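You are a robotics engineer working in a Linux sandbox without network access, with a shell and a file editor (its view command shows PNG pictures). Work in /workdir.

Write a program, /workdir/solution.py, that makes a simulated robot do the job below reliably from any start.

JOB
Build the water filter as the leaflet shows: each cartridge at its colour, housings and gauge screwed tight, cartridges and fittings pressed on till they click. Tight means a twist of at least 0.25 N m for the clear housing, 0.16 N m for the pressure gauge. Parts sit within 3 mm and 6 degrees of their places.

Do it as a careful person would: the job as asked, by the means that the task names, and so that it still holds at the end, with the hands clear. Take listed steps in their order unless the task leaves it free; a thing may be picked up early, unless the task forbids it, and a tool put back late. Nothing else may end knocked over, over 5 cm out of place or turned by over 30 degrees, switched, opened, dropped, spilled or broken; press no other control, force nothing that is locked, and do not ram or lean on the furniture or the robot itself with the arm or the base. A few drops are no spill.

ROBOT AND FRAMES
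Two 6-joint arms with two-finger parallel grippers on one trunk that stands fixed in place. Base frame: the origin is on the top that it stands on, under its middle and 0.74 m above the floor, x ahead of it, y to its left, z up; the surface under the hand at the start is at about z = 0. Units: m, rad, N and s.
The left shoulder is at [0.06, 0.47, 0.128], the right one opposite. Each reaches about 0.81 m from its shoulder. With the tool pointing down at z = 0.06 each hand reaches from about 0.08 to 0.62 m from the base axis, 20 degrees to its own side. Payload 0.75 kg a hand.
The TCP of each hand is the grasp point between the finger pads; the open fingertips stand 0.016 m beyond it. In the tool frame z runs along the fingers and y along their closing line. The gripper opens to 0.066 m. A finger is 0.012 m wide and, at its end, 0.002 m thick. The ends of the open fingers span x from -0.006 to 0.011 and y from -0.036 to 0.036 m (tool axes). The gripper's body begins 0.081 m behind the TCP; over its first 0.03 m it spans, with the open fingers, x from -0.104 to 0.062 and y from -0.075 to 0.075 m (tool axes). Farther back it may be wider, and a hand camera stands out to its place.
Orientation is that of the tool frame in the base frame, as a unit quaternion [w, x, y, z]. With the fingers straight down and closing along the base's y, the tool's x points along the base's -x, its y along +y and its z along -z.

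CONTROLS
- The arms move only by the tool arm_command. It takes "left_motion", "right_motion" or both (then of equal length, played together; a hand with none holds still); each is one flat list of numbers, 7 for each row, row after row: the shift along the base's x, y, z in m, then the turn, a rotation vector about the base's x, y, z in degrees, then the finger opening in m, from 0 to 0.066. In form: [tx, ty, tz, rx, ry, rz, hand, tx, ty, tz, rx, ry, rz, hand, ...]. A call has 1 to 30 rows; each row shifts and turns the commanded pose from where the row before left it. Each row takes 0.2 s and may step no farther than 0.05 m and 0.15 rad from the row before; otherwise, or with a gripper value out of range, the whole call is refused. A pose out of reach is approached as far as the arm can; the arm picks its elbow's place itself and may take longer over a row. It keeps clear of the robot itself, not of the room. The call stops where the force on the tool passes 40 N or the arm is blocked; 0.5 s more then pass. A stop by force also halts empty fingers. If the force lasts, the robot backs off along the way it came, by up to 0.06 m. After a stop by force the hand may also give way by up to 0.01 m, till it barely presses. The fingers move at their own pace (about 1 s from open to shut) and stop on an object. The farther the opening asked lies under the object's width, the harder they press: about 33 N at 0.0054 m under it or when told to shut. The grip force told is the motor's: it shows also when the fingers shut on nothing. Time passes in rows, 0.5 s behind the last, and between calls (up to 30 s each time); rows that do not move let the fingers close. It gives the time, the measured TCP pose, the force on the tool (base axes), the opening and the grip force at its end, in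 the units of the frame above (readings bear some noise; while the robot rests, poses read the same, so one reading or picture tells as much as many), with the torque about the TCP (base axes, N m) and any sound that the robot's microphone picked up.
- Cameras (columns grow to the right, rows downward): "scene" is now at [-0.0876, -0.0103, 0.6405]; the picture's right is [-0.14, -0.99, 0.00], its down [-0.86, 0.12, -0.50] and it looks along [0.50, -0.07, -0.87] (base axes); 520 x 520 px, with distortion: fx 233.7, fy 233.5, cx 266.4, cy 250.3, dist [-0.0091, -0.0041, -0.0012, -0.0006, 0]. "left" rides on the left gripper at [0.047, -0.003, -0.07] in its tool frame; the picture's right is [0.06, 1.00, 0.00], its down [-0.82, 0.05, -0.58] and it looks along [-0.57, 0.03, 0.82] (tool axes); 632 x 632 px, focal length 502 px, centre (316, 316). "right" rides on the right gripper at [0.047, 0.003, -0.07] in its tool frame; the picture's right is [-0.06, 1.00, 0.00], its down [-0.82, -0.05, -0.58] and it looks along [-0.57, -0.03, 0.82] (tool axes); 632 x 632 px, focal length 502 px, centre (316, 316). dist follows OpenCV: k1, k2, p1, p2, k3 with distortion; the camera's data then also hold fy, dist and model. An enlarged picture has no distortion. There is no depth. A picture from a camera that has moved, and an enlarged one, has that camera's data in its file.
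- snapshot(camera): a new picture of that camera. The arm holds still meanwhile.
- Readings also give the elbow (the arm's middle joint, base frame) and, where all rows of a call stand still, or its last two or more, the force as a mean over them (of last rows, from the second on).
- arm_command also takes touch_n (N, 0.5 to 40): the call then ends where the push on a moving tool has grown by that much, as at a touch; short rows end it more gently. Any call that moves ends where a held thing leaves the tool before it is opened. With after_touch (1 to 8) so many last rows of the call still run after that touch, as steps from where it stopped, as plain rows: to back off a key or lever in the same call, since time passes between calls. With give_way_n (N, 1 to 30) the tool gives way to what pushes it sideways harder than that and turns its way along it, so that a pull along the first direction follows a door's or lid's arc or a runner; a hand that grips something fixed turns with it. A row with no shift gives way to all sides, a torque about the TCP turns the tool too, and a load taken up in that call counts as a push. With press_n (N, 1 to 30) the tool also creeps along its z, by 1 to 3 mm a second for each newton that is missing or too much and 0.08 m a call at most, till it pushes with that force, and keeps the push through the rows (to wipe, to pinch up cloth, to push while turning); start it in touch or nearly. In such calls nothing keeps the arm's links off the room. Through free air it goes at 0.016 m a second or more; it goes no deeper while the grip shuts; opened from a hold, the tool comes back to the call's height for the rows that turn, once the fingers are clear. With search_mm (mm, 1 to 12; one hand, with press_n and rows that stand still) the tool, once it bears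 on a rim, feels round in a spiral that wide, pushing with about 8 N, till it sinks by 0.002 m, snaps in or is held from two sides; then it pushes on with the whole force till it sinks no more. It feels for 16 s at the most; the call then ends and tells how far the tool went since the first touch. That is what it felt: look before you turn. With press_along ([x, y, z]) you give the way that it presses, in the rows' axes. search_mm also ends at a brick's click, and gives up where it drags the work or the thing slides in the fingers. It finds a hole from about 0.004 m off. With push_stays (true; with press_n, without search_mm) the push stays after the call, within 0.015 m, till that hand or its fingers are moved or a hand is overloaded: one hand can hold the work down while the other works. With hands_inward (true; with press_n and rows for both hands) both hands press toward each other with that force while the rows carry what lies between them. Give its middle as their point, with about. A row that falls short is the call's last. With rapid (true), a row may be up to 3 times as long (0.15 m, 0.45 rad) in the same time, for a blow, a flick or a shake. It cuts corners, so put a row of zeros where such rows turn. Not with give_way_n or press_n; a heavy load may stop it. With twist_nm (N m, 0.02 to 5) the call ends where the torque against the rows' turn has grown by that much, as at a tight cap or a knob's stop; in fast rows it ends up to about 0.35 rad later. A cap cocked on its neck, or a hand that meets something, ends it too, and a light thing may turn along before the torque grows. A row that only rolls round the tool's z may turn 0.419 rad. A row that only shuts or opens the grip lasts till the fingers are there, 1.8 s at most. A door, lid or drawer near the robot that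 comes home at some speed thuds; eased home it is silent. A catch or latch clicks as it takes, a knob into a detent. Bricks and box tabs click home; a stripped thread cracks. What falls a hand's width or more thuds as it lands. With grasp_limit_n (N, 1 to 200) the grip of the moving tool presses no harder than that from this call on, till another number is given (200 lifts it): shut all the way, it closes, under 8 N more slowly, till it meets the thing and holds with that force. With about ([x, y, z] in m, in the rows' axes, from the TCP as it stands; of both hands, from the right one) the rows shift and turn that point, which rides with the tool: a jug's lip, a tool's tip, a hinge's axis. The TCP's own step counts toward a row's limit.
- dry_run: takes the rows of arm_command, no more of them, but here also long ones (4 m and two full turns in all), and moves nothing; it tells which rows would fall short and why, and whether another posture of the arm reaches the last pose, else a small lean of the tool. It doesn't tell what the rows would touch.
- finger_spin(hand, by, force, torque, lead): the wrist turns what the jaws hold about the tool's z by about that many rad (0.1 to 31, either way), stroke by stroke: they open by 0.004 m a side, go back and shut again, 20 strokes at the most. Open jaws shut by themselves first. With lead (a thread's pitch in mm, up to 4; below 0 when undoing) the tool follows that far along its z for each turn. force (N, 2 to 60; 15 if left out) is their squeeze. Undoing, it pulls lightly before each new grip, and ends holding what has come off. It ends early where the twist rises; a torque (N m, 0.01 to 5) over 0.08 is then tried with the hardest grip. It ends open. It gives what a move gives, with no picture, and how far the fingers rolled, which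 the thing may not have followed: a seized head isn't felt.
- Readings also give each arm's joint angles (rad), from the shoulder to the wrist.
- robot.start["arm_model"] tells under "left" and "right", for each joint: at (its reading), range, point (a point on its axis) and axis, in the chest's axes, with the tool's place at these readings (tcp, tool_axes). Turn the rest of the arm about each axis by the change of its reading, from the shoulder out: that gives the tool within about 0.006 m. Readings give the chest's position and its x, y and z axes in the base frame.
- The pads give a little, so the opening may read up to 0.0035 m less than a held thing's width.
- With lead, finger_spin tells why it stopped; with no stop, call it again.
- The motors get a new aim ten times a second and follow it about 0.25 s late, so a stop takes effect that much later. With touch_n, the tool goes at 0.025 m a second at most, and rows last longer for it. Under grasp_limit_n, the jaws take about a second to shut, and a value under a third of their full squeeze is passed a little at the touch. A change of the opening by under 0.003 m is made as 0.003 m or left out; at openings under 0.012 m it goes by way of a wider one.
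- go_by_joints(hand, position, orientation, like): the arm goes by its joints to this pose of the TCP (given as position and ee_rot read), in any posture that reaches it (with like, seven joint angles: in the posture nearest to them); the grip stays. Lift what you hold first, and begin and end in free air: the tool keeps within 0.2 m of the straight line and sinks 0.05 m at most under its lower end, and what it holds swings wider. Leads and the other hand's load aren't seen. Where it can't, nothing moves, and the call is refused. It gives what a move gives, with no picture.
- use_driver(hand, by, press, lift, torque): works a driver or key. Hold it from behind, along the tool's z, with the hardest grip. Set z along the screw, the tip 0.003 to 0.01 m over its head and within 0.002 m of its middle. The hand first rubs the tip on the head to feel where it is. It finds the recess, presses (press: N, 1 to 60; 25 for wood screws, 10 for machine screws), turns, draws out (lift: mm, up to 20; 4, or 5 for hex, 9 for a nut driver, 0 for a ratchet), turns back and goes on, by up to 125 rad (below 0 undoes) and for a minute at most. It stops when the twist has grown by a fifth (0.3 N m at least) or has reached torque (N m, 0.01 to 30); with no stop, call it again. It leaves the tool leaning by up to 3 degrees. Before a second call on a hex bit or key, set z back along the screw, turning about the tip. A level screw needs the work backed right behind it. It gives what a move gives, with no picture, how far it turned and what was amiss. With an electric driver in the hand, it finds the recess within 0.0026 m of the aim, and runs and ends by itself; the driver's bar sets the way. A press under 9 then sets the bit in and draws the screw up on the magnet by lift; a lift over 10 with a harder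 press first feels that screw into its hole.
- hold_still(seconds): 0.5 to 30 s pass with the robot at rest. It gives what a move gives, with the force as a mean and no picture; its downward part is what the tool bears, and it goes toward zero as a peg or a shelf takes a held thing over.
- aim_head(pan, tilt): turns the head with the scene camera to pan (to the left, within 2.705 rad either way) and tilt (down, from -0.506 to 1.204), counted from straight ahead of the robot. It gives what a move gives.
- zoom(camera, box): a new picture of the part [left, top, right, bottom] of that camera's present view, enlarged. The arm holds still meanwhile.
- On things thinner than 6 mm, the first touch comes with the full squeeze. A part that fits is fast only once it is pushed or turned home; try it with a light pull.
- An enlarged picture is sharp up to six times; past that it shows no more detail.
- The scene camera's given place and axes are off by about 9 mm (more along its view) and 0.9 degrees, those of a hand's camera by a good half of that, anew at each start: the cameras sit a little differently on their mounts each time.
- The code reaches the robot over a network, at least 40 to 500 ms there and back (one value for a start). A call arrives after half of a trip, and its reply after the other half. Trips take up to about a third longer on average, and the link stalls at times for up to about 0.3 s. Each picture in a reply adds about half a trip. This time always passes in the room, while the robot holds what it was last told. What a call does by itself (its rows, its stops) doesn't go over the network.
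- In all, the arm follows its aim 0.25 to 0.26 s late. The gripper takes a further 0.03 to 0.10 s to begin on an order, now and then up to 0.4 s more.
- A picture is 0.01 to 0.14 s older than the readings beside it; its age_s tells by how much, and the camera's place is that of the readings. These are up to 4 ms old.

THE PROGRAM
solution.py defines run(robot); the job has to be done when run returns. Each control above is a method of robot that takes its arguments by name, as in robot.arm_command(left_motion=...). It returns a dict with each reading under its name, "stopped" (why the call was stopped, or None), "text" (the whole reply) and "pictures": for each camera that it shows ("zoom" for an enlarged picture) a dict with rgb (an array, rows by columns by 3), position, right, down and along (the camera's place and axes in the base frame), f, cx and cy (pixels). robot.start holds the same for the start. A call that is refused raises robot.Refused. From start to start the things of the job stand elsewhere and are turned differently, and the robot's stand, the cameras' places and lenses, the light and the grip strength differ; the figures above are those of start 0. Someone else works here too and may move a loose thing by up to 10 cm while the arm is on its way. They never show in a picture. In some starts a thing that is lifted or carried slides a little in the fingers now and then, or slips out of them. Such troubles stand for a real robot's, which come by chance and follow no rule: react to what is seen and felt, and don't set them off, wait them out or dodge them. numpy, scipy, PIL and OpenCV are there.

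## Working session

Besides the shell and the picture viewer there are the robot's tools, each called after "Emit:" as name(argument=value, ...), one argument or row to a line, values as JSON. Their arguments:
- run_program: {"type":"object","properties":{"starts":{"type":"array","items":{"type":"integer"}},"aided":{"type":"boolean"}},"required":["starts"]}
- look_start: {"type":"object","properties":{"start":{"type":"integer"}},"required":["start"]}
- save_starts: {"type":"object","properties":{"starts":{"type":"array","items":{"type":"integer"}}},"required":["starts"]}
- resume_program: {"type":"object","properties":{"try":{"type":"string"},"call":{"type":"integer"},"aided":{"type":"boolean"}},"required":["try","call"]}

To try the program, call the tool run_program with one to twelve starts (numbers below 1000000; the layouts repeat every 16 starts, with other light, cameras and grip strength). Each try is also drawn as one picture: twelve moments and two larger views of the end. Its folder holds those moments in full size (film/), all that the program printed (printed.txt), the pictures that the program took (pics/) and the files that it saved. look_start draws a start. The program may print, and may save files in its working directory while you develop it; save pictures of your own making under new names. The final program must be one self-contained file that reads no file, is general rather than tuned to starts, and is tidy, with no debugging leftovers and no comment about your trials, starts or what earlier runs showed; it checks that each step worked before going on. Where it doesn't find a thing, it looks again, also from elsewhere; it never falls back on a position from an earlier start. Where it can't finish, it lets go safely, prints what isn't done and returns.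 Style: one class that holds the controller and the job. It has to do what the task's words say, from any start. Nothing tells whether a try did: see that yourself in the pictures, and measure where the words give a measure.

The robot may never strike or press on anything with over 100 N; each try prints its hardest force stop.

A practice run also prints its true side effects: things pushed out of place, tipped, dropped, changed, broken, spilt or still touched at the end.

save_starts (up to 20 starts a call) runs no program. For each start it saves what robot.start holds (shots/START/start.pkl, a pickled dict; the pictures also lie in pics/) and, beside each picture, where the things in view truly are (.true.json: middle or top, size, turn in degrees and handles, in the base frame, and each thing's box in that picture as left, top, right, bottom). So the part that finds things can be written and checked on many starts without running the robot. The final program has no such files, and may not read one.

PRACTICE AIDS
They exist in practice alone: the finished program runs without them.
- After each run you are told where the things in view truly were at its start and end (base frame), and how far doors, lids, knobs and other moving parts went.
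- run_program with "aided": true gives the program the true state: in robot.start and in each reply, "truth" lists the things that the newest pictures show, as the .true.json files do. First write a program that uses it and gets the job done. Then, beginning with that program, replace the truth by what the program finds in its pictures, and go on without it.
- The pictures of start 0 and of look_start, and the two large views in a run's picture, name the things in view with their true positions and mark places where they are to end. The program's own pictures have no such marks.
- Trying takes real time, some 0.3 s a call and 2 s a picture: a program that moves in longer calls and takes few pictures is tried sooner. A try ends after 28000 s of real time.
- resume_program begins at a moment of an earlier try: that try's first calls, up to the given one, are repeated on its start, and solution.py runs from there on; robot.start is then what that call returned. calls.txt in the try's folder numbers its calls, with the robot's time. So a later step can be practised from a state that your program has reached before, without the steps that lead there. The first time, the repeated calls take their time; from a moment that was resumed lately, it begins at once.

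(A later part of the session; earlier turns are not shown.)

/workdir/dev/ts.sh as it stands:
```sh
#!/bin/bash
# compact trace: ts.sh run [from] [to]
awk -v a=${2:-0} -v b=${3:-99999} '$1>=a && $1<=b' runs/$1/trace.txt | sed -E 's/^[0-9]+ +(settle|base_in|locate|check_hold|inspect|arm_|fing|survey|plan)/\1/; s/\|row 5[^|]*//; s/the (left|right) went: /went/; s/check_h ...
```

```bash
cd /workdir && dev/ts.sh 031_start5 | cut -c1-520; dev/ts.sh 031_start3 0 130 | cut -c1-400
```

```text
6 find_base q0.57 29 calibrate left [ 0.4 0.4 0.6 -3.4 0.1 -3.9] [-8.4 0.4 10.1] [6.5 14.2 1.9] q0.79 57 calibrate right [ 0. -0.8 -0.5 -0.1 3.3 -0.8] [6.3 2.0 2.8] [8.4 14.8 -2.8] q0.64 
59 == gauge t105 plan left gauge at [0.43 0.41] tilt0 c0.0 loc [-2.7 0.8 0.5] L0/0 q0.91 s[-0.1 0.2 -0.6] hold [-0.6 1.5 -0.1] L1/1 w0.0385 q0.77 B[-0.9 1.6 0.2] q0.77 s[0.5 0.1 -0.4] went[-0.0001, 0.0004, -0.0004] hold [-0.5 2.1 -0.1] L1/0 w0.0385 q0.77 B[-0.6 1.3 -0.0] q0.80 inspect rel[0.1 0.0 4.8] [0.1 0.1 -0.2] L0/0 q0.66 
94 == gauge t177 loc [-0.6 1.5 -0.3] L0/0 q0.65 s[-0.5 -0.3 -0.0] rolled: 18.326 rolled: 0.14|TIGHT B[-1.0 1.5 -0.0] q0.79 inspect rel[0.3 -0.1 0.1] [0.3 -0.1 0.1] L0/0 q0.71 
107 == knob t281 plan right knob at [ 0.345 -0.43 ] tilt0 c0.0 loc [2.6 0.2 -0.8] L0/0 q0.37 s[-0.2 -0.1 -0.3] hold [0.6 1.3 -0.2] L3/0 w0.0325 q0.37 B[0.3 0.8 -0.1] q0.76 s[-0.4 -0.4 0.3] went[0.002, 0.0032, -0.0039] hold [0.2 -0.5 -1.9] L0/25 w0.0325 q0.38 B[0.2 0.7 0.1] q0.80 inspect rel[0.3 0.9 16.0] [-2.7 -4.1 6.5] L0/27 q0.19 
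134 == knob t328 s[-0.1 -0.9 -0.6] B[0.4 0.8 -0.0] q0.81 inspect rel[1.0 1.0 15.8] [-2.0 -4.0 6.3] L0/24 q0.25 
148 == knob t351 s[-0.6 0.3 0.5] B[0.4 0.7 0.1] q0.81 inspect rel[1.0 1.1 14.9] [-2.0 -2.9 5.4] L0/22 q0.27 
162 == knob t374 s[-0.9 -0.5 0.1] B[0.2 0.8 -0.1] q0.81 inspect rel[-0.9 -1.0 4.8] [-0.9 -1.0 3.3] L0/0 q0.44 
176 == knob t397 s[-0.6 -0.8 -0.9] snap B[0.4 0.9 0.1] q0.82 inspect rel[-1.0 -0.9 3.7] [-1.0 -0.8 3.2] L0/0 q0.45 
190 == wheel t420 plan left wheel at [0.167 0.297] tilt0 c0.1 loc [-0.2 2.6 0.2] L0/0 q0.89 s[-0.5 -0.1 -1.1] hold [-0.9 1.6 -0.7] L1/1 w0.0285 q0.79 B[-0.8 1.3 -0.5] q0.42 s[0.0 0.2 0.5] went[-0.0001, 0.0009, -0.0076]|snap B[-1.1 0.8 -0.6] q0.84 inspect rel[-0.2 0.1 0.7] [-0.2 0.1 0.2] L0/0 q0.90 
217 == elbow t464 plan left elbow at [0.294 0.356] tilt0 c0.6 223 SETBACK the elbow is not where it was 
223 == elbow t474 plan left elbow at [0.221 0.332] tilt16 c1.2 loc [-3.3 1.0 1.1] L0/0 dyaw0.1 q0.77 s[-0.4 1.3 -0.4] hold [-0.2 0.7 1.0] L2/2 dyaw-0.2 w0.0230 q0.70 243 SETBACK the base is not where it was s[-0.3 0.2 1.0] 
251 == elbow t526 plan left elbow at [0.18 0. ] tilt0 c0.5 loc [0.7 1.5 -0.4] L0/0 dyaw0.4 q0.56 s[0.8 -0.9 -0.1] hold [-0.5 0.2 0.3] L2/0 dyaw0.9 w0.0238 q0.40 B[-0.7 0.5 -0.3] q0.72 s[-0.3 0.5 -0.1] went[0.0001, 0.0001, 0.0] hold [-0.5 -1.1 -1.6] L2/1 dyaw-0.4 w0.0238 q0.41 B[-0.1 0.3 -0.1] q0.83 inspect rel[0.3 0.1 2.1] [0.2 -0.2 1.0] L0/0 dyaw-0.2 yaw-2.2 q0.43 
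282 == elbow t589 s[0.2 1.1 -0.2] snap 295 SETBACK the base is not where it was 
295 == elbow t612 s[0.3 0.9 -0.7] 307 SETBACK the base is not where it was 
307 == elbow t634 s[0.3 0.3 -1.2] 320 SETBACK the base is not where it was 
320 == elbow t657 s[0.4 0.7 -0.2] 335 SETBACK the base is not where it was 
335 == elbow t683 s[0.9 0.0 0.6] B[-0.8 0.3 -0.3] q0.33 inspect rel[0.8 0.2 1.6] [0.2 0.2 1.5] L0/0 dyaw-0.5 yaw-2.5 q0.50 
350 == ring t709 plan right ring at [ 0.477 -0.168] tilt0 c3.1 loc [0.5 1.9 0.9] L0/0 q0.87 s[-1.2 -0.2 0.5] hold [-1.6 -0.5 -0.5] L2/1 w0.0057 q0.97 B[-1.2 -0.1 -0.4] q0.59 s[-0.6 -0.9 -0.2] s[-0.0 0.6 0.6] B[-1.4 -0.2 -0.4] q0.87 inspect rel[-0.0 -0.5 11.2] [-0.1 0.1 0.4] L12/12 q0.87 
378 == ring t751 s[-0.2 0.3 0.3] s[-0.3 -1.4 -0.7] B[-2.1 0.8 0.4] q0.55 inspect rel[0.7 -0.2 0.1] [-0.3 -0.2 0.4] L0/0 q0.55 
389 == ring t774 plan right ring at [ 0.485 -0.097] tilt0 c3.1 loc [-0.1 1.7 0.9] L0/0 q0.87 s[0.3 0.5 0.1] hold [-0.8 1.0 0.1] L1/1 w0.0055 q0.95 B[-0.3 1.1 -0.6] q0.43 s[0.0 -0.1 -0.1] s[1.6 -0.1 2.9] B[-0.6 0.9 -0.2] q0.55 inspect rel[0.2 0.2 13.4] [0.3 0.3 0.5] L19/20 q0.55 
417 == ring t814 s[0.3 -0.4 0.5] s[-0.1 -0.1 -0.1] B[-0.8 0.6 -0.2] q0.81 inspect rel[-0.1 0.4 -0.1] [-0.1 0.4 0.2] L0/0 q0.81 
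430 == ring t840 plan right ring at [ 0.495 -0.025] tilt8 c3.5 loc [0.3 1.6 0.8] L0/0 q0.84 s[0.3 0.8 -1.1] hold [0.4 1.0 -0.4] L0/0 w0.0055 q0.95 446 SETBACK the base is not where it was s[-0.1 -1.2 -1.0] 
457 == ring t885 plan right ring at [ 0.14 -0.081] tilt0 c3.3 loc [-0.5 0.3 -0.2] L1/0 q0.91 s[-0.1 -1.1 -0.2] hold [-0.4 1.5 -0.2] L1/1 w0.0055 q0.85 B[0.5 1.7 -1.2] q0.37 s[-0.6 0.1 0.3] s[0.9 1.8 2.4] B[0.3 1.5 -0.5] q0.54 inspect rel[0.8 0.3 12.6] [0.5 0.2 -0.3] L20/22 q0.54 
485 == ring t927 s[-0.6 -0.7 0.1] s[-1.6 -0.3 2.0] B[0.6 0.0 -0.2] q0.79 inspect rel[-0.4 0.4 -0.1] [-0.4 0.4 0.2] L0/0 q0.79 
495 == white cartridge t950 plan left white cartridge at [0.285 0.262] tilt0 c0.0 loc [-0.8 1.6 0.6] L0/0 q0.77 s[0.1 0.8 -0.8] hold [-0.3 1.1 -0.3] L0/1 w0.0343 q0.62 B[-0.0 0.4 -0.4] q0.54 s[0.7 0.8 0.3] went[-0.0001, 0.0, -0.0102]|snap B[-0.2 0.0 -0.4] q0.76 inspect rel[-0.4 -0.6 1.1] [-0.4 -0.7 1.1] L0/1 q0.61 
524 == black cartridge t996 plan right black cartridge at [0.149 0.08 ] tilt0 c0.0 loc [-1.8 -0.8 -0.6] L0/0 q0.86 s[0.5 0.2 0.3] hold [-2.1 -1.0 1.4] L3/0 w0.0345 q0.64 B[-0.9 1.2 -0.3] q0.81 s[-0.4 0.0 1.2] went[0.0003, 0.0007, -0.0054] hold [-0.7 0.9 0.2] L3/4 w0.0345 q0.58 B[-0.9 0.7 -0.3] q0.75 inspect rel[-0.3 -0.3 6.2] [-0.3 -0.4 0.2] L0/0 q0.82 
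556 == black cartridge t1046 s[0.3 -0.5 -0.8] snap B[-1.2 0.8 -0.3] q0.81 inspect rel[-0.4 -0.3 -0.1] [-0.4 -0.4 -0.1] L0/0 q0.83 
572 == black cartridge t1074 s[-0.4 -0.5 -0.6] B[-1.1 0.8 -0.4] q0.81 inspect rel[-0.3 0.0 -0.4] [-0.3 -0.1 -0.4] L0/0 q0.79 
585 == black cartridge t1097 s[0.3 -0.2 -0.4] B[-1.1 0.8 -0.3] q0.81 inspect rel[-0.4 -0.4 -0.2] [-0.5 -0.4 -0.2] L0/0 q0.80 
599 == black cartridge t1123 s[-0.5 0.1 -0.8] B[-1.1 0.8 -0.4] q0.80 inspect rel[-0.4 -0.1 -0.4] [-0.4 -0.2 -0.4] L0/0 q0.77 
612 == black cartridge t1146 s[-0.0 -0.0 0.5] B[-0.9 0.6 -0.3] q0.81 inspect rel[-0.5 -0.4 -0.4] [-0.5 -0.6 -0.4] L0/1 q0.79 
625 == black cartridge t1170 s[0.1 0.4 0.7] B[-0.9 0.8 -0.1] q0.83 inspect rel[-0.4 -0.4 -0.3] [-0.5 -0.5 -0.3] L0/0 q0.78 
639 == black cartridge t1194 s[0.7 -0.3 -0.4] B[-0.9 0.7 -0.3] q0.83 inspect rel[-0.4 -0.4 -0.4] [-0.4 -0.5 -0.4] L0/0 q0.79 
6 find_base q0.53 32 calibrate left [-0.3 0.1 0.3 2. -0.9 -2. ] [-5.6 3.8 4.2] [1.1 2.8 1.2] q0.84 57 calibrate right [ 0.2 0.7 -0.5 0.8 -1.1 -2.4] [-0.5 2.3 1.6] [7.8 -1.9 -2.5] q0.70 
59 == gauge t103 plan left gauge at [0.287 0.33 ] tilt0 c0.0 72 SETBACK the gauge is not where it was 
72 == gauge t126 plan left gauge at [0.325 0.378] tilt0 c0.0 loc [-0.3 -0.6 1.2] L0/0 q0.74 s[0.1 0.4 -0.8] hold [-1.2 0.5 0.6] L0/1 w0.0389 q0.75 B[-0.8 0.7 0.4] q0.79 s[-0.5 -0.4 1.0] went[-0.0001, 0.0001, -0.0009] hold [-1.2 0.9 0.3] L1/0 w0.0389 q0.76 B[-0.5 0.6 0.2] q0.78 inspect rel[-0.4 0.3 4.9] [-0.4 0.3 -0.1] L0/0 q0.91 
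99 == gauge t178 loc [-1.0 0.7 0.2] L0/0 q0.87 s[-0.5 -0.0 -1.1] rolled: 18.326 rolled: 0.471|TIGHT B[-1.1 0.4 0.2] q0.78 inspect rel[-0.2 0.2 0.7] [0.8 0.2 0.7] L0/0 q0.86 
112 == knob t283 plan right knob at [0.124 0.035] tilt0 c0.0 loc [-0.5 -1.2 0.4] L0/0 q0.42 s[1.2 -0.3 -0.3] hold [-0.0 1.1 -0.6] L4/0 w0.0324 q0.30 B[-0.7 0.7 -0.1] q0.73 
```

```bash
cd /workdir && wc -l src/*.py && cat src/a_geometry.py src/b_models.py
```

```text
  228 src/a_geometry.py
  131 src/b_models.py
  233 src/c_vision.py
  117 src/d_arm.py
  266 src/e_seeing.py
  157 src/f_planning.py
  232 src/g_job.py
 1364 total
"""Builds the three-stage water filter with both arms.

The head camera finds the base and the parts, and each arm calibrates itself against the base with its hand
camera. Every part is then looked at closely, gripped, looked at again in the fingers, mounted and checked.
"""
import itertools
from types import SimpleNamespace

import cv2
import numpy as np
from scipy.ndimage import map_coordinates, maximum_filter
from scipy.optimize import least_squares
from scipy.spatial.transform import Rotation

rad, norm = np.radians, np.linalg.norm
X, Y, Z = np.eye(3)


# ---------------------------------------------------------------- geometry (poses are 4 x 4, or stacks of them)

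def turn(vector):
    return Rotation.from_rotvec(np.reshape(vector, (-1, 3))).as_matrix().reshape(np.shape(vector) + (3,))


def about(axis, angle):
    return turn(np.multiply.outer(angle, axis))


def pose(position=(0, 0, 0), axes=np.eye(3)):
    T = np.zeros(np.broadcast_shapes(np.shape(position)[:-1], axes.shape[:-2]) + (4, 4))
    T[..., :3, :3], T[..., :3, 3], T[..., 3, 3] = axes, position, 1
    return T


def origin(T):
    return T[..., :3, 3]


def inv(T):
    return np.linalg.inv(T)


def place(T, points):
    """Points of a frame in the frame's parent."""
    return points @ np.swapaxes(T[..., :3, :3], -1, -2) + T[..., None, :3, 3]


def shifted(T, shift):
    return pose(origin(T) + shift, T[..., :3, :3])


def spun(T, angle):
    return T @ pose(axes=about(Z, angle))


def nudged(T, steps, frame=None):
    """T shifted and turned by each row of steps, in this frame or else in the parent's axes at T's origin."""
    frame, steps = pose(origin(T)) if frame is None else frame, np.asarray(steps, float)
    return frame @ pose(steps[..., :3], turn(steps[..., 3:])) @ (inv(frame) @ T)


def heading(vector):
    return np.arctan2(vector[..., 1], vector[..., 0])


def lean(T):
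    return np.arccos(np.clip(T[..., 2, 2], -1, 1))


def ramp(value, low, high):
    return np.clip((value - low) / (high - low), 0, 1)


def circle(radius, z=0.0, count=8):
    a = np.arange(count) * 2 * np.pi / count
    return np.c_[radius * np.cos(a), radius * np.sin(a), np.full(count, z)]


def grid(*axes):
    return np.stack(np.meshgrid(*axes, indexing='ij'), -1).reshape(-1, len(axes)).astype(float)


# A shape is an array of cone frustums, one a row: end a, end b, radius at a, radius at b, bore.

def lathe(*sections, at=(0, 0), bore=0):
    """Upright frustums from (z0, z1, r0[, r1]) in mm."""
    return np.array([[*at, s[0], *at, s[1], s[2], s[-1], bore] for s in sections]) / 1000


def pipe(points, radius):
    """Cylinders along a line of points in mm."""
    return np.array([[*a, *b, radius, radius, 0] for a, b in zip(points, points[1:])]) / 1000


def moved(T, shape):
    return np.c_[place(T, shape[:, :3]), place(T, shape[:, 3:6]), shape[:, 6:]]


def skin(frustum):
    """Points on the side of a frustum."""
    a, b, (ra, rb, _) = frustum.reshape(3, 3)
    out = circle(1, count=int(np.clip(600 * ra, 6, 16))) @ np.linalg.svd([b - a])[2][[1, 2, 0]]
    return np.linspace(a + ra * out, b + rb * out, 2 + int(norm(b - a) / 0.025)).reshape(-1, 3)


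def gap_to_shape(points, shape):
    """Signed distance from each point to the shape."""
    length = norm(shape[:, 3:6] - shape[:, :3], axis=1)
    d = points[..., None, :] - shape[:, :3]
    along = np.einsum('...ij,ij->...i', d, shape[:, 3:6] - shape[:, :3]) / length
    off = np.sqrt(np.maximum(np.einsum('...i,...i', d, d) - along ** 2, 0))
    side = off - shape[:, 6] - (shape[:, 7] - shape[:, 6]) * np.clip(along / length, 0, 1)
    side = np.maximum(side, np.where(shape[:, 8] > 0, shape[:, 8] - off, -1))
    end = np.maximum(-along, along - length)
    return (np.hypot(np.maximum(side, 0), np.maximum(end, 0)) + np.minimum(np.maximum(side, end), 0)).min(-1)


def gap_to_box(points, T, half):
    """Signed distance from each point to a box that stands on the frame T."""
    d = abs(place(inv(T), points) - half * Z) - half
    return norm(np.maximum(d, 0), axis=-1) + np.minimum(d.max(-1), 0)


# ---------------------------------------------------------------- the arms

UPPER_ARM, CRANK, FOREARM, WRIST = np.hypot(0.06, 0.3), np.arctan2(0.06, 0.3), 0.3, 0.1997
REACH = 0.599
LIMITS = rad([[-150, -95, 5, -110, 12, -166], [150, 66, 165, 110, 121, 166]])
PLAY = rad([0.11, 0.66, 0.25, 0.1, 0.12, 0.09])
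WIDEST, TIP, PAD = 0.066, 0.016, 0.003
FINGERTIPS = np.array([PAD, 0, TIP])


def elbow_of(arm, q):
    R = arm.stand[:3, :3] @ about(Z, arm.side * q[..., 0]) @ about(Y, q[..., 1] + CRANK)
    return origin(arm.stand) + UPPER_ARM * R[..., 2]


def forward(arm, q):
    forearm = arm.stand[:3, :3] @ about(Z, arm.side * q[..., 0]) @ about(Y, q[..., 1] + q[..., 2])
    R = forearm @ about(Z, arm.side * q[..., 3]) @ about(Y, q[..., 4]) @ about(Z, arm.side * q[..., 5])
    return pose(elbow_of(arm, q) + FOREARM * forearm[..., 2] + WRIST * R[..., 2], R)


def wrist_of(T):
    return origin(T) - WRIST * T[..., :3, 2]


def inverse(arm, T):
    T = inv(arm.stand) @ T
    w = wrist_of(T)
    bend = np.arccos(np.clip(((w * w).sum(-1) - UPPER_ARM ** 2 - FOREARM ** 2) / (2 * UPPER_ARM * FOREARM), -1, 0.9995))
    rise = (np.arctan2(norm(w[..., :2], axis=-1), w[..., 2])
            - np.arctan2(FOREARM * np.sin(bend), UPPER_ARM + FOREARM * np.cos(bend)))
    M = np.swapaxes(about(Z, heading(w)) @ about(Y, rise + bend), -1, -2) @ T[..., :3, :3]
    return np.stack([arm.side * heading(w), rise - CRANK, bend + CRANK, arm.side * heading(M[..., 2]),
                     lean(M), arm.side * np.arctan2(M[..., 2, 1], -M[..., 2, 0])], -1)


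def stretch(arm, T):
    return norm(wrist_of(T) - origin(arm.stand), axis=-1)


def reaches(arm, T):
    q = inverse(arm, T)
    return (stretch(arm, T) <= REACH) & ((q >= LIMITS[0]) & (q <= LIMITS[1])).all(-1)


def drawn_in(arm, T):
    """The tool pose moved level toward the shoulder as far as the reach demands."""
    w = wrist_of(T) - origin(arm.stand)
    room = np.sqrt(max((REACH - 0.001) ** 2 - w[2] ** 2, 0.01))
    return shifted(T, w * [1, 1, 0] * min(room / norm(w[:2]) - 1, 0))


def joint_path(arm, q, goals, step):
    """Joint angles from q on, along straight lines of the TCP through the goals."""
    path = np.array([q])
    for goal in goals:
        q, end = path[-1], inverse(arm, goal)
        start = origin(forward(arm, q))
        count = int(np.ceil(max(norm(origin(goal) - start) / step, abs(end - q).max() / min(6 * step, 0.13), 1e-3)))
        axes = forward(arm, np.linspace(q, end, count + 1))[:, :3, :3]
        path = np.vstack([path, inverse(arm, pose(np.linspace(start, origin(goal), count + 1), axes))[1:]])
    return path


def rows_through(aims, step):
    """Rows of shifts and turns through these poses, no longer than about step, that slow down at the end."""
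    legs = np.c_[np.diff(origin(aims), axis=0), Rotation.from_matrix(aims[1:, :3, :3] @ inv(aims[:-1, :3, :3])).as_rotvec()]
    counts = np.maximum(norm(legs[:, :3], axis=1) / (1.2 * step), norm(legs[:, 3:], axis=1) / min(7 * step, 0.148))
    counts = np.ceil(counts + 1e-9).astype(int)
    rows = np.repeat(legs * [1, 1, 1, *np.degrees([1, 1, 1])] / counts[:, None], counts, 0)
    while norm(rows[-1, :3]) > 0.1 * step + 0.0005:
        rows = np.vstack([rows[:-1], np.outer([0.6, 0.4], rows[-1])])
    return rows


def tool_pose(position, yaw, tilt=0.0):
    """Fingers down, closing across yaw, their tips leaning toward yaw by tilt."""
    return pose(position, about(Z, yaw) @ about(Y, np.pi - tilt))


def backed(T, distance):
    return shifted(T, -np.asarray(distance)[..., None] * T[..., :3, 2])


def bearing(arm, position):
    return heading(position - origin(arm.stand))


def finger_points(opening, side, spacing=15):
    """Points on one finger, in the tool frame."""
    back = np.linspace(-16, 75, 1 + int(91 / spacing))
    width = np.interp(back, [-16, 0, 20, 45, 55], [7, 12, 18, 26, 20])
    faces = zip(np.interp(back, [0, 55], [0, 6]), np.interp(back, [-16, 0, 20, 40, 55], [3, 9, 19, 27, 30]))
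    return np.array([[x * w + 2.5 * (b < 10), side * (500 * opening + y), -b] for b, w, face in zip(back, width, faces)
                     for x in np.linspace(-1, 1, int(45 / spacing)) for y in face]) / 1000


PALM = np.vstack([grid([-22, 0, 22], np.linspace(-76, 76, 9), [-75]), grid([-22, 22], [-76, -38, 38, 76], [-100]),
                  grid([-35, 35], [-20, 0, 20], [-75]), grid([40, 62], [-12, 12], [-70, -95]),
                  grid([-110, -85, -60], [-30, 0, 30], [-95, -140]),
                  circle(35, -130), circle(35, -170), circle(35, -210)]) / 1000


def hand_points(opening, spacing=15):
    return np.vstack([finger_points(opening, 1, spacing), finger_points(opening, -1, spacing), PALM])


# ---------------------------------------------------------------- the parts (mm; z up from each one's foot)

YAWS = rad(np.arange(0, 360, 15))
TILTS = rad([0, 8, -8, 16, -16, 24, -24, 32, -32, 45, -45])


def model(shape, marks, rims=None, lines=np.zeros((0, 6))):
    """Marks are (colour, weight, points); rims tell which ends of each frustum show as an edge."""
    return SimpleNamespace(shape=shape, lines=lines, rims=rims or [(1, 1)] * len(shape),
                           marks=[(tint, weight, np.array(points) / 1000) for tint, weight, points in marks],
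                           skin=np.vstack([np.zeros((0, 3)), *map(skin, shape)]))


def part_model(shape, marks, rims, width, grips, steepest, wall=0):
    """A part and its grasps, by grip and yaw. A grip is (height of the pads, height of the fingertips' lowest corner);
    width is what the fingers close on, at the wall's radius if they pinch one; steepest is their tilt in mounting."""
    part = model(shape, marks, rims)
    part.round = not shape[:, [0, 1, 3, 4]].any()
    part.width, part.opening, part.steepest = width / 1000, min((width + (14 if wall else 24)) / 1000, WIDEST), rad(steepest)
    ranks, pads, tips, walls, part.tilts = np.array(
        [(rank, *grip, side, tilt) for rank, grip in enumerate(np.array(grips) / 1000)
         for side in sorted({wall / 1000, -wall / 1000}) for tilt in TILTS]).T
    depth = (pads - tips - 0.007 * abs(np.sin(part.tilts))) / np.cos(part.tilts)
    pinch = np.c_[0 * pads, walls, pads]
    held = backed(tool_pose(pinch, 0, part.tilts), TIP - np.clip(depth, 0.001, 0.02)) @ pose(-PAD * X)
    part.grasps = spun(np.eye(4), YAWS) @ held[:, None]
    top = -(place(inv(held), part.skin)[..., 2]).min(1)
    part.standoffs = np.maximum(top + TIP + 0.022, 0.05)
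    shut, wide = hand_points(part.width, 9), hand_points(part.opening, 9)
    probes = np.vstack([shut[shut[:, 2] < -0.004], *[wide - back * Z for back in (0.0, 0.015, 0.03, 0.045)]])
    probes = place(part.grasps[:, :1] if part.round else part.grasps, probes)
    brushing = 0 if part.round else 3 * ramp(gap_to_shape(probes, shape[shape[:, 3] > 0]).min(-1), 0.005, 0)
    tilts = np.degrees(part.tilts)[:, None]
    part.costs = np.where(gap_to_shape(probes, shape).min(-1) > 0.0005,
                          (tilts / 16) ** 2 + 0.1 * (tilts < 0) + 0.5 * ranks[:, None] + brushing, np.inf)
    return part


def axis_points(*heights):
    return [(0, 0, z) for z in heights]


def border(x, y, z, way):
    """Points and directions round a rectangle; an edge shows to an eye on the left of its direction."""
    corners = np.array([[x, y, z], [-x, y, z], [-x, -y, z], [x, -y, z]])[::way] / 1000
    return np.array([[*a + (b - a) * t, *(b - a) / norm(b - a)] for a, b in zip(corners, np.roll(corners, -1, 0))
                     for t in np.linspace(0, 1, int(norm(b - a) / 0.008))[1:-1]])


def cartridge(tint):
    return part_model(lathe((0, 86.2, 18), (86.2, 88, 18, 16.4)),
                      [(tint, 1, axis_points(10, 25, 40, 55)), (tint, 1, circle(11, 88)), (tint, -1, circle(25, 88))],
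                      [(1, 0), (1, 1)], width=36, grips=[(52, 40), (72, 60)], steepest=17)


NECK = [(x, 0, z) for x, z in [(0, 34.4), (0, 110), (2.5, 120), (7.5, 127.5), (15.5, 133), (25, 136), (36, 136.8),
                               (47, 135), (56.5, 128.5), (62, 118.5), (63, 108), (63, 98)]]
PARTS = {
    'housing': part_model(
        lathe((0, 18.5, 27.5), (18.5, 110, 26.4), (110, 124.5, 27.5), (124.5, 128, 27.5, 24)),
        [('white', 1, circle(20, 128)), ('white', -1, circle(45, 128))],
        [(1, 1), (0, 0), (1, 0), (1, 0)], width=54, grips=[(116, 104), (92, 80)], steepest=25),
    'green cartridge': cartridge('green'),
    'black cartridge': cartridge('black'),
    'ring': part_model(
        lathe((0, 6, 28.45), bore=22.05), [('red', 1, circle(25.5, 4, 16)), ('red', -1, circle(10, 4))],
        [(1, 1)], width=6.2, grips=[(3, 0.8)], steepest=33, wall=25.3),
    'knob': part_model(
        lathe((0, 13, 11.5), (13, 24.5, 16.5), (24.5, 27, 16.5, 14.5)),
        [('blue', 1, circle(11, 27)), ('blue', -1, circle(26, 22))],
        [(1, 0), (1, 0), (1, 1)], width=33, grips=[(19, 10)], steepest=25),
    'wheel': part_model(
        lathe((0, 11.7, 15), (11.7, 13, 15, 13.9)), [('yellow', 1, circle(7, 13)), ('yellow', -1, circle(23, 10))],
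        [(1, 0), (1, 1)], width=30, grips=[(8, 3)], steepest=17),
    'gauge': part_model(
        lathe((0, 14, 10.5), (14, 32, 20), (32, 34, 20, 17.3)), [('white', 1, circle(10, 34)), ('white', -1, circle(23, 34))],
        [(1, 0), (1, 0), (1, 1)], width=40, grips=[(24, 14)], steepest=9),
    'white cartridge': cartridge('white'),
    'elbow': part_model(
        np.vstack([lathe((0, 15, 12.5), (15, 31.7, 10.6), (31.7, 35.8, 10.6, 6.5)),
                   pipe([(5, 0, 25), (23.8, 0, 25)], 8.6), pipe([(23.8, 0, 25), (27.8, 0, 25)], 6.8)]),
        [('grey', 1, circle(6, 34)), ('grey', 0.5, axis_points(8, 20)), ('grey', -1, circle(38, 20))],
        [(1, 1), (0, 0), (1, 1), (0, 1), (0, 1)], width=25, grips=[(11, 4)], steepest=17),
    'spout': part_model(
        np.vstack([lathe((0, 28.7, 16), (28.7, 34.4, 16, 11)), pipe(NECK, 4)]),
        [('grey', 1, circle(9, 34)), ('grey', -1, circle(26, 30))],
        [(1, 0), (1, 1)] + [(0, 0)] * 10 + [(0, 1)], width=8, grips=[(88, 72), (60, 48)], steepest=9),
}

PLATE = np.array([0.07, 0.19, 0.0165])
SOCKETS = [(20, 82), (20, 0), (20, -82)]
STUDS = {'gauge': (-38, 152, 4.1, 44.8), 'elbow': (35, 158, 4.7, 45.5), 'wheel': (-46, 0, 3, 39.3),
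         'knob': (-38, -152, 3.9, 45.5), 'spout': (35, -158, 5.8, 45.7)}
BASE = model(
    np.vstack([lathe((33, 52, 21.7), (52, 53, 21.7, 20.9), (53, 68.2, 5), at=at) for at in SOCKETS]
              + [lathe((33, top, radius), at=(x, y)) for x, y, radius, top in STUDS.values()]),
    [('white', 1, [(x, y + d, 53) for x, y in SOCKETS for d in (-13, 13)]),
     ('grey', 2, grid([-55, 0, 55], [-175, -120, -41, 41, 120, 175], [33])),
     ('grey', -1, [*grid([-100, 110], [-150, -50, 50, 150], [0]), *grid([-30, 30], [-225, 225], [0])])],
    rims=[(1, 0), (1, 0), (0, 1)] * 3 + [(0, 1)] * 5,
    lines=np.vstack([border(69.1, 189.1, 30.5, 1), border(69.4, 189.5, 1.9, -1)]))

# The leaflet, from the right end of its lower edge, leans back against the window sill.
LEAFLET_WIDTH, LEAFLET_SLOPE, SILL = 0.42, 0.72, 0.17
LEAFLET = model(np.zeros((0, 9)), [('grey', 2, grid([4, 12], np.arange(15, 380, 20), [4])),
                                   ('wood', 2, grid([-5, -12], np.arange(15, 380, 20), [0])),
                                   ('grey', 1, grid(np.arange(20, 160, 20), [6, 14], [0])),
                                   ('wood', 1, grid(np.arange(20, 160, 20), [-6, -14], [0]))])


def seat(kind, at, home, entry, yaw=0):
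    """A place on the base: the height of the part's foot when it is home, and when it first meets its guide."""
    return SimpleNamespace(kind=kind, T=spun(pose(np.array([*at[:2], home]) / 1000), rad(yaw)), entry=(entry - home) / 1000)


STEPS = ([seat(kind, STUDS[kind], 33, STUDS[kind][3]) for kind in ('gauge', 'knob', 'wheel')]
         + [seat('elbow', STUDS['elbow'], 33, STUDS['elbow'][3], yaw=90)]
         + [seat('ring', at, 33, 53) for at in SOCKETS]
         + [seat(colour + ' cartridge', at, 53, 68.2) for colour, at in zip(('white', 'black', 'green'), SOCKETS)]
         + [seat('housing', SOCKETS[i], 39, 141) for i in (1, 0, 2)]
         + [seat('spout', STUDS['spout'], 33, STUDS['spout'][3], yaw=-90)])
THREADS = {'gauge': SimpleNamespace(lead=1.5, torque=0.2, travel=0.0045, tips=[0.014]),
           'housing': SimpleNamespace(lead=2, torque=0.31, travel=0.008, tips=[0.104, 0.09, 0.078, 0.066])}

MAST = np.vstack([lathe((0, 75, 52)), pipe([(0, 0, 60), (-30, 0, 260), (-80, 0, 600)], 42)])
TURRET = lathe((-128, -108, 110), (-108, 45, 70))
REST_HEIGHT, CHAMFER = 0.012, 0.001
HOVER = 0.016
RELAY_COST = 3
```

```bash
cd /workdir && cat src/c_vision.py
```

```text
# ---------------------------------------------------------------- pictures

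def blur(image, sigma):
    return cv2.GaussianBlur(image, (0, 0), sigma)


def wood_colour(rgb):
    sample = rgb[::4, ::4].reshape(-1, 3) + 6.0
    r, g, b = sample.T
    wood = sample[(r > 1.05 * g) & (r < 1.8 * g) & (g > 1.2 * b) & (g < 2.8 * b) & (g > 30)]
    return np.median(wood, 0) if len(wood) > 300 else np.array([135, 100, 60])


def tints(rgb, wood):
    """How much each pixel looks like each colour, with the wooden top as the colour reference."""
    r, g, b = np.moveaxis((blur(rgb, 1) + 6) / wood * [1.35, 1, 0.6], 2, 0).astype('f4')
    green, blue = ramp(g / np.maximum(r, b), 1.1, 1.28), ramp(b / np.maximum(r, g), 1.08, 1.25)
    grey = ramp(b / r, 0.52, 0.66) * ramp(r / g, 1.33, 1.22) * (1 - green) * (1 - blue)
    return dict(red=ramp(r / g, 1.7, 2.2), green=green, blue=blue, grey=grey, white=grey * ramp(g, 0.9, 1.5),
                wood=ramp(b / r, 0.66, 0.52) * ramp(r / g, 1.1, 1.2) * ramp(r / g, 2.2, 1.7),
                black=np.maximum(grey * ramp(g, 1.1, 0.75), ramp(g, 0.5, 0.3)),
                yellow=ramp(g * g / b, 2.3, 3.4) * ramp(g / b, 1.8, 2.1) * ramp(r / g, 1.6, 1.4))


def make_view(picture, wood=None):
    rgb = picture['rgb'].astype('f4')
    wood = wood_colour(rgb) if wood is None else wood
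    u, _, v = np.linalg.svd(np.c_[picture['right'], picture['down'], picture['along']])
    shade = np.log(blur(rgb, 0.7) + 25)
    gx, gy = cv2.Sobel(shade, -1, 1, 0) / 8, cv2.Sobel(shade, -1, 0, 1) / 8
    return SimpleNamespace(T=pose(picture['position'], u @ v), f=picture['f'], shade=shade, wood=wood, tints=tints(rgb, wood),
                           grains={}, centre=np.array([picture['cx'], picture['cy']]), open=np.ones(rgb.shape[:2], 'u1'),
                           tensor=np.stack([gx * gx - gy * gy, 2 * gx * gy, gx * gx + gy * gy], -1).sum(2))


def project(view, points, camera=None):
    p = place(inv(view.T if camera is None else camera), points)
    return p[..., :2] / np.maximum(p[..., 2:], 1e-3) * view.f + view.centre


def pick(view, image, pixels):
    """The image's values at these pixels, and which of them the view shows."""
    height, width = view.open.shape
    u, v = np.rint(pixels[..., 0]).astype(int), np.rint(pixels[..., 1]).astype(int)
    inside = (u > 1) & (u < width - 2) & (v > 1) & (v < height - 2)
    u, v = u.clip(0, width - 1), v.clip(0, height - 1)
    return image[v, u], inside & (view.open[v, u] > 0)


def in_sight(points, eye, shape):
    way = (eye - points) / norm(eye - points, axis=1)[:, None]
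    probes = points[:, None] + np.geomspace(0.001, 0.16, 22)[:, None] * way[:, None]
    ends, radii = shape[:, :6].reshape(-1, 2, 3), shape[:, 6:8].max(1)[:, None]
    near = ((ends.max(1) + radii > probes.min((0, 1))) & (ends.min(1) - radii < probes.max((0, 1)))).all(1)
    return gap_to_shape(probes, shape[near]).min(1) > -0.0002 if near.any() else np.ones(len(points), bool)


def outline(model, eye, others=None):
    """Points and directions of the edges that a model shows to an eye, all in the model's frame."""
    lines = model.lines[(np.cross(Z, model.lines[:, 3:]) * (eye - model.lines[:, :3])).sum(1) > 0]
    points, ways = [lines[:, :3]], [lines[:, 3:]]
    for (*ends, ra, rb, bore), rims in zip(model.shape, model.rims):
        a, b = np.reshape(ends, (2, 3))
        length = norm(b - a)
        axis = (b - a) / length
        front = eye - a - (eye - a) @ axis * axis
        distance = norm(front)
        front, beside = front / distance, np.cross(axis, front / distance)
        if bore:
            out = circle(1, count=64)
            section = np.array([(r + i * CHAMFER * side, z + (1 - i) * CHAMFER * up) for i in (0, 1)
                                for r, side in ((ra, -1), (bore, 1)) for z, up in ((0, 1), (length, -1))])
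            corners = a + section[:, :1, None] * out + section[:, 1:, None] * Z
            aside = ((corners - eye) * np.cross(np.cross(Z, out), corners.mean(0) - eye)).sum(-1)
            points += [corners[k, np.arange(len(out))] for k in (aside.argmin(0), aside.argmax(0))]
            ways += [np.cross(Z, out)] * 2
            continue
        for centre, radius in itertools.compress([(a, ra), (b, rb)], rims):
            out = circle(1, count=int(np.clip(radius * 2200, 12, 48))) @ [front, beside, axis]
            points.append(centre + radius * out)
            ways.append(np.cross(axis, out))
        graze = (ra + (rb - ra) * ((eye - a) @ axis) / length) / distance
        if abs(graze) < 0.95:
            count = int(np.ceil(length / 0.004))
            for side in (-1, 1):
                out = graze * front + side * np.sqrt(1 - graze ** 2) * beside
                run = b - a + (rb - ra) * out
                points.append(a + ra * out + np.outer((np.arange(count) + 0.5) / count, run))
                ways.append(np.tile(run / norm(run), (count, 1)))
    points, ways = np.vstack(points), np.vstack(ways)
    solids = model.shape[model.shape[:, 8] == 0]
    seen = in_sight(points, eye, solids if others is None else np.vstack([solids, others]))
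    return points[seen], ways[seen]


def edges_of(view, model, T, others=None):
    back = inv(T)
    return outline(model, place(back, view.T[:3, 3])[0], None if others is None else moved(back, others))


def across(view, points, ways):
    """Where edge points show in the picture, and the edges' normals there."""
    pixels = project(view, points)
    way = project(view, points + 1e-4 * ways) - pixels
    return pixels, way[..., ::-1] * [1, -1] / np.maximum(norm(way, axis=-1, keepdims=True), 1e-9)


def edge_score(view, edges, poses, sigma):
    """For each pose, from -1 to 1: how well the picture's edges run along the model's."""
    sigma = 2 ** (round(2 * np.log2(sigma)) / 2)
    if sigma not in view.grains:
        tensor = blur(view.tensor, sigma)
        view.grains[sigma] = tensor[..., :2] / (tensor[..., 2:] + 0.002 / sigma)
    points, ways = edges
    pixels, n = across(view, place(poses, points), ways @ np.swapaxes(poses[..., :3, :3], -1, -2))
    found, shown = pick(view, view.grains[sigma], pixels)
    agree = found[..., 0] * (n[..., 0] ** 2 - n[..., 1] ** 2) + found[..., 1] * 2 * n[..., 0] * n[..., 1]
    return (agree * shown).sum(-1) / np.maximum(shown.sum(-1), max(12, len(points) / 4))


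def colour_score(view, model, poses):
    """For each pose, up to 1: how well the picture's colours match the model's."""
    total = weights = 0
    for tint, weight, points in model.marks:
        found, shown = pick(view, view.tints[tint], project(view, place(poses, points)))
        total = total + weight * (found * shown).mean(-1)
        weights = weights + max(weight, 0) * np.maximum(shown.mean(-1), 0.4)
    return total / weights if model.marks else 1


def score(view, model, poses, sigma=1, others=None):
    """For each of several poses that lie close together, up to 1: how well the picture shows the model there."""
    edges = edges_of(view, model, poses[len(poses) // 2], others)
    return edge_score(view, edges, poses, sigma) + 0.5 * colour_score(view, model, poses) - 0.5


def pixel_size(view, T):
    return norm(origin(T) - origin(view.T)) / view.f


def search(view, model, T, spans, frame=None, others=None):
    """The pose within spans of T (three shifts, three turns) that matches the view best, and its score."""
    spans, pixel = np.array(spans, float), pixel_size(view, T)
    pivot = origin(T if frame is None else frame)
    lever = np.r_[1, 1, 1, [norm(place(T, model.skin) - pivot, axis=1).max()] * 3]
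    step = 1.5 * pixel
    while np.prod(2 * np.ceil(spans * lever / step) + 1) > 3000:
        step *= 1.2
    while True:
        counts = np.ceil(spans * lever / step).astype(int)
        poses = nudged(T, grid(*[np.linspace(-s, s, 2 * n + 1) for s, n in zip(spans, counts)]), frame)
        scores = score(view, model, poses, max(0.5 * step / pixel, 1), others)
        T = poses[scores.argmax()]
        if step < 1.6 * pixel:
            return T, scores.max()
        spans, step = np.minimum(spans, 1.2 * step / lever), max(step / 2.5, 1.5 * pixel)


def match(view, model, T, width, others=None):
    """The model's edge points that have a picture edge within width pixels, with its place and normal."""
    points, ways = edges_of(view, model, T, others)
    pixels, n = across(view, place(T, points), ways @ T[:3, :3].T)
    offsets = np.arange(-width - 1, width + 1.1, 0.5)
    probes = pixels[:, None] + offsets[:, None] * n[:, None]
    values = np.stack([map_coordinates(view.shade[..., c], probes.T[::-1], order=1, mode='nearest').T
                       for c in range(3)], -1)
    slope = norm(values[:, 2:] - values[:, :-2], axis=-1)
    peak = (slope[:, 1:-1] >= slope[:, :-2]) & (slope[:, 1:-1] > slope[:, 2:])
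    k = (peak * slope[:, 1:-1] * np.exp(-(offsets[2:-2] / (width + 0.5)) ** 2)).argmax(1)
    rows = np.arange(len(k))
    low, top, high = (slope[rows, k + i] for i in range(3))
    offset = offsets[k + 2] + 0.25 * (low - high) / np.minimum(low - 2 * top + high, -1e-6)
    good = peak[rows, k] & (top > 0.03) & pick(view, view.open, probes)[1].all(1)
    return points[good], (pixels + offset[:, None] * n)[good], n[good]


def misfit(view, matches, T, camera=None):
    points, pixels, normals = matches
    return ((project(view, place(T, points), camera) - pixels) * normals).sum(1)


def refine(view, model, T, spreads, frame=None, others=None, widths=(4, 3, 2)):
    """T moved onto the picture's edges; spreads tell how far it may be off in each of the six ways."""
    spreads, x = np.array(spreads, float), np.zeros(6)
    for width in widths:
        points, pixels, normals = match(view, model, nudged(T, x * spreads, frame), width, others)
        for _ in range(4):
            poses = nudged(T, (x + 0.01 * np.eye(7, 6)) * spreads, frame)
            errors = ((project(view, place(poses, points)) - pixels) * normals).sum(-1)
            slopes = (errors[:6] - errors[6]) / 0.01
            weighted = slopes / (1 + (3 * errors[6] / width) ** 2) / (1 + len(points) / 30) * (3 / width) ** 2
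            x -= np.linalg.solve(weighted @ slopes.T + np.eye(6), weighted @ errors[6] + x)
    return nudged(T, x * spreads, frame)


def cover(mask, pixels):
    cv2.fillConvexPoly(mask, cv2.convexHull(np.rint(pixels).clip(-5000, 5000).astype('i4')), 1)


def explain(view, bodies, tints=('white', 'grey', 'black')):
    """Takes the plain colours of known convex bodies out of the view, so that they pass for nothing else."""
    mask = np.zeros_like(view.open)
    for points in bodies:
        if place(inv(view.T), points)[:, 2].min() > 0.03:
            cover(mask, project(view, points))
    for tint in tints:
        view.tints[tint] = view.tints[tint] * (1 - cv2.dilate(mask, np.ones((5, 5), 'u1')))


def spot(view, part, spots, peaks, others):
    """Upright poses, with their scores, where the view shows a part; spots is a map of places, NaN where none can be."""
    free = ~np.isnan(spots[..., 0])
    colour = colour_score(view, part, pose(spots[free]))
    free[free] = colour > 0.1
    if not free.any():
        return []
    poses = spun(pose(spots[free]), heading(origin(view.T) - spots[free]))
    core = np.flatnonzero(~part.shape[:, [0, 1, 3, 4]].any(1))
    edges = outline(model(part.shape[core], [], [part.rims[i] for i in core]), np.array([0.4, 0, 0.6]))
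    rough = np.full(free.shape, -1.0)
    rough[free] = 0.5 * colour[colour > 0.1] + edge_score(view, edges, poses, 0.002 / pixel_size(view, poses[len(poses) // 2]))
    tops = np.flatnonzero((rough == maximum_filter(rough, 7))[free])
    found = []
    for T in poses[tops[np.argsort(-rough[free][tops])[:peaks]]]:
        if not part.round:
            tries = nudged(T, grid(*[np.linspace(-0.008, 0.008, 9)] * 2, *[[0]] * 4))
            tries = [spun(tries, yaw) for yaw in np.arange(0, 6.28, 0.21)]
            T = np.concatenate(tries)[np.argmax([score(view, part, t, max(0.0012 / pixel_size(view, T), 1)) for t in tries])]
        spans = [0.006, 0.006, 0, 0, 0, 0] if part.round else [0.003, 0.003, 0, 0, 0, 0.15]
        found.append(search(view, part, T, spans, others=others))
    return found
```

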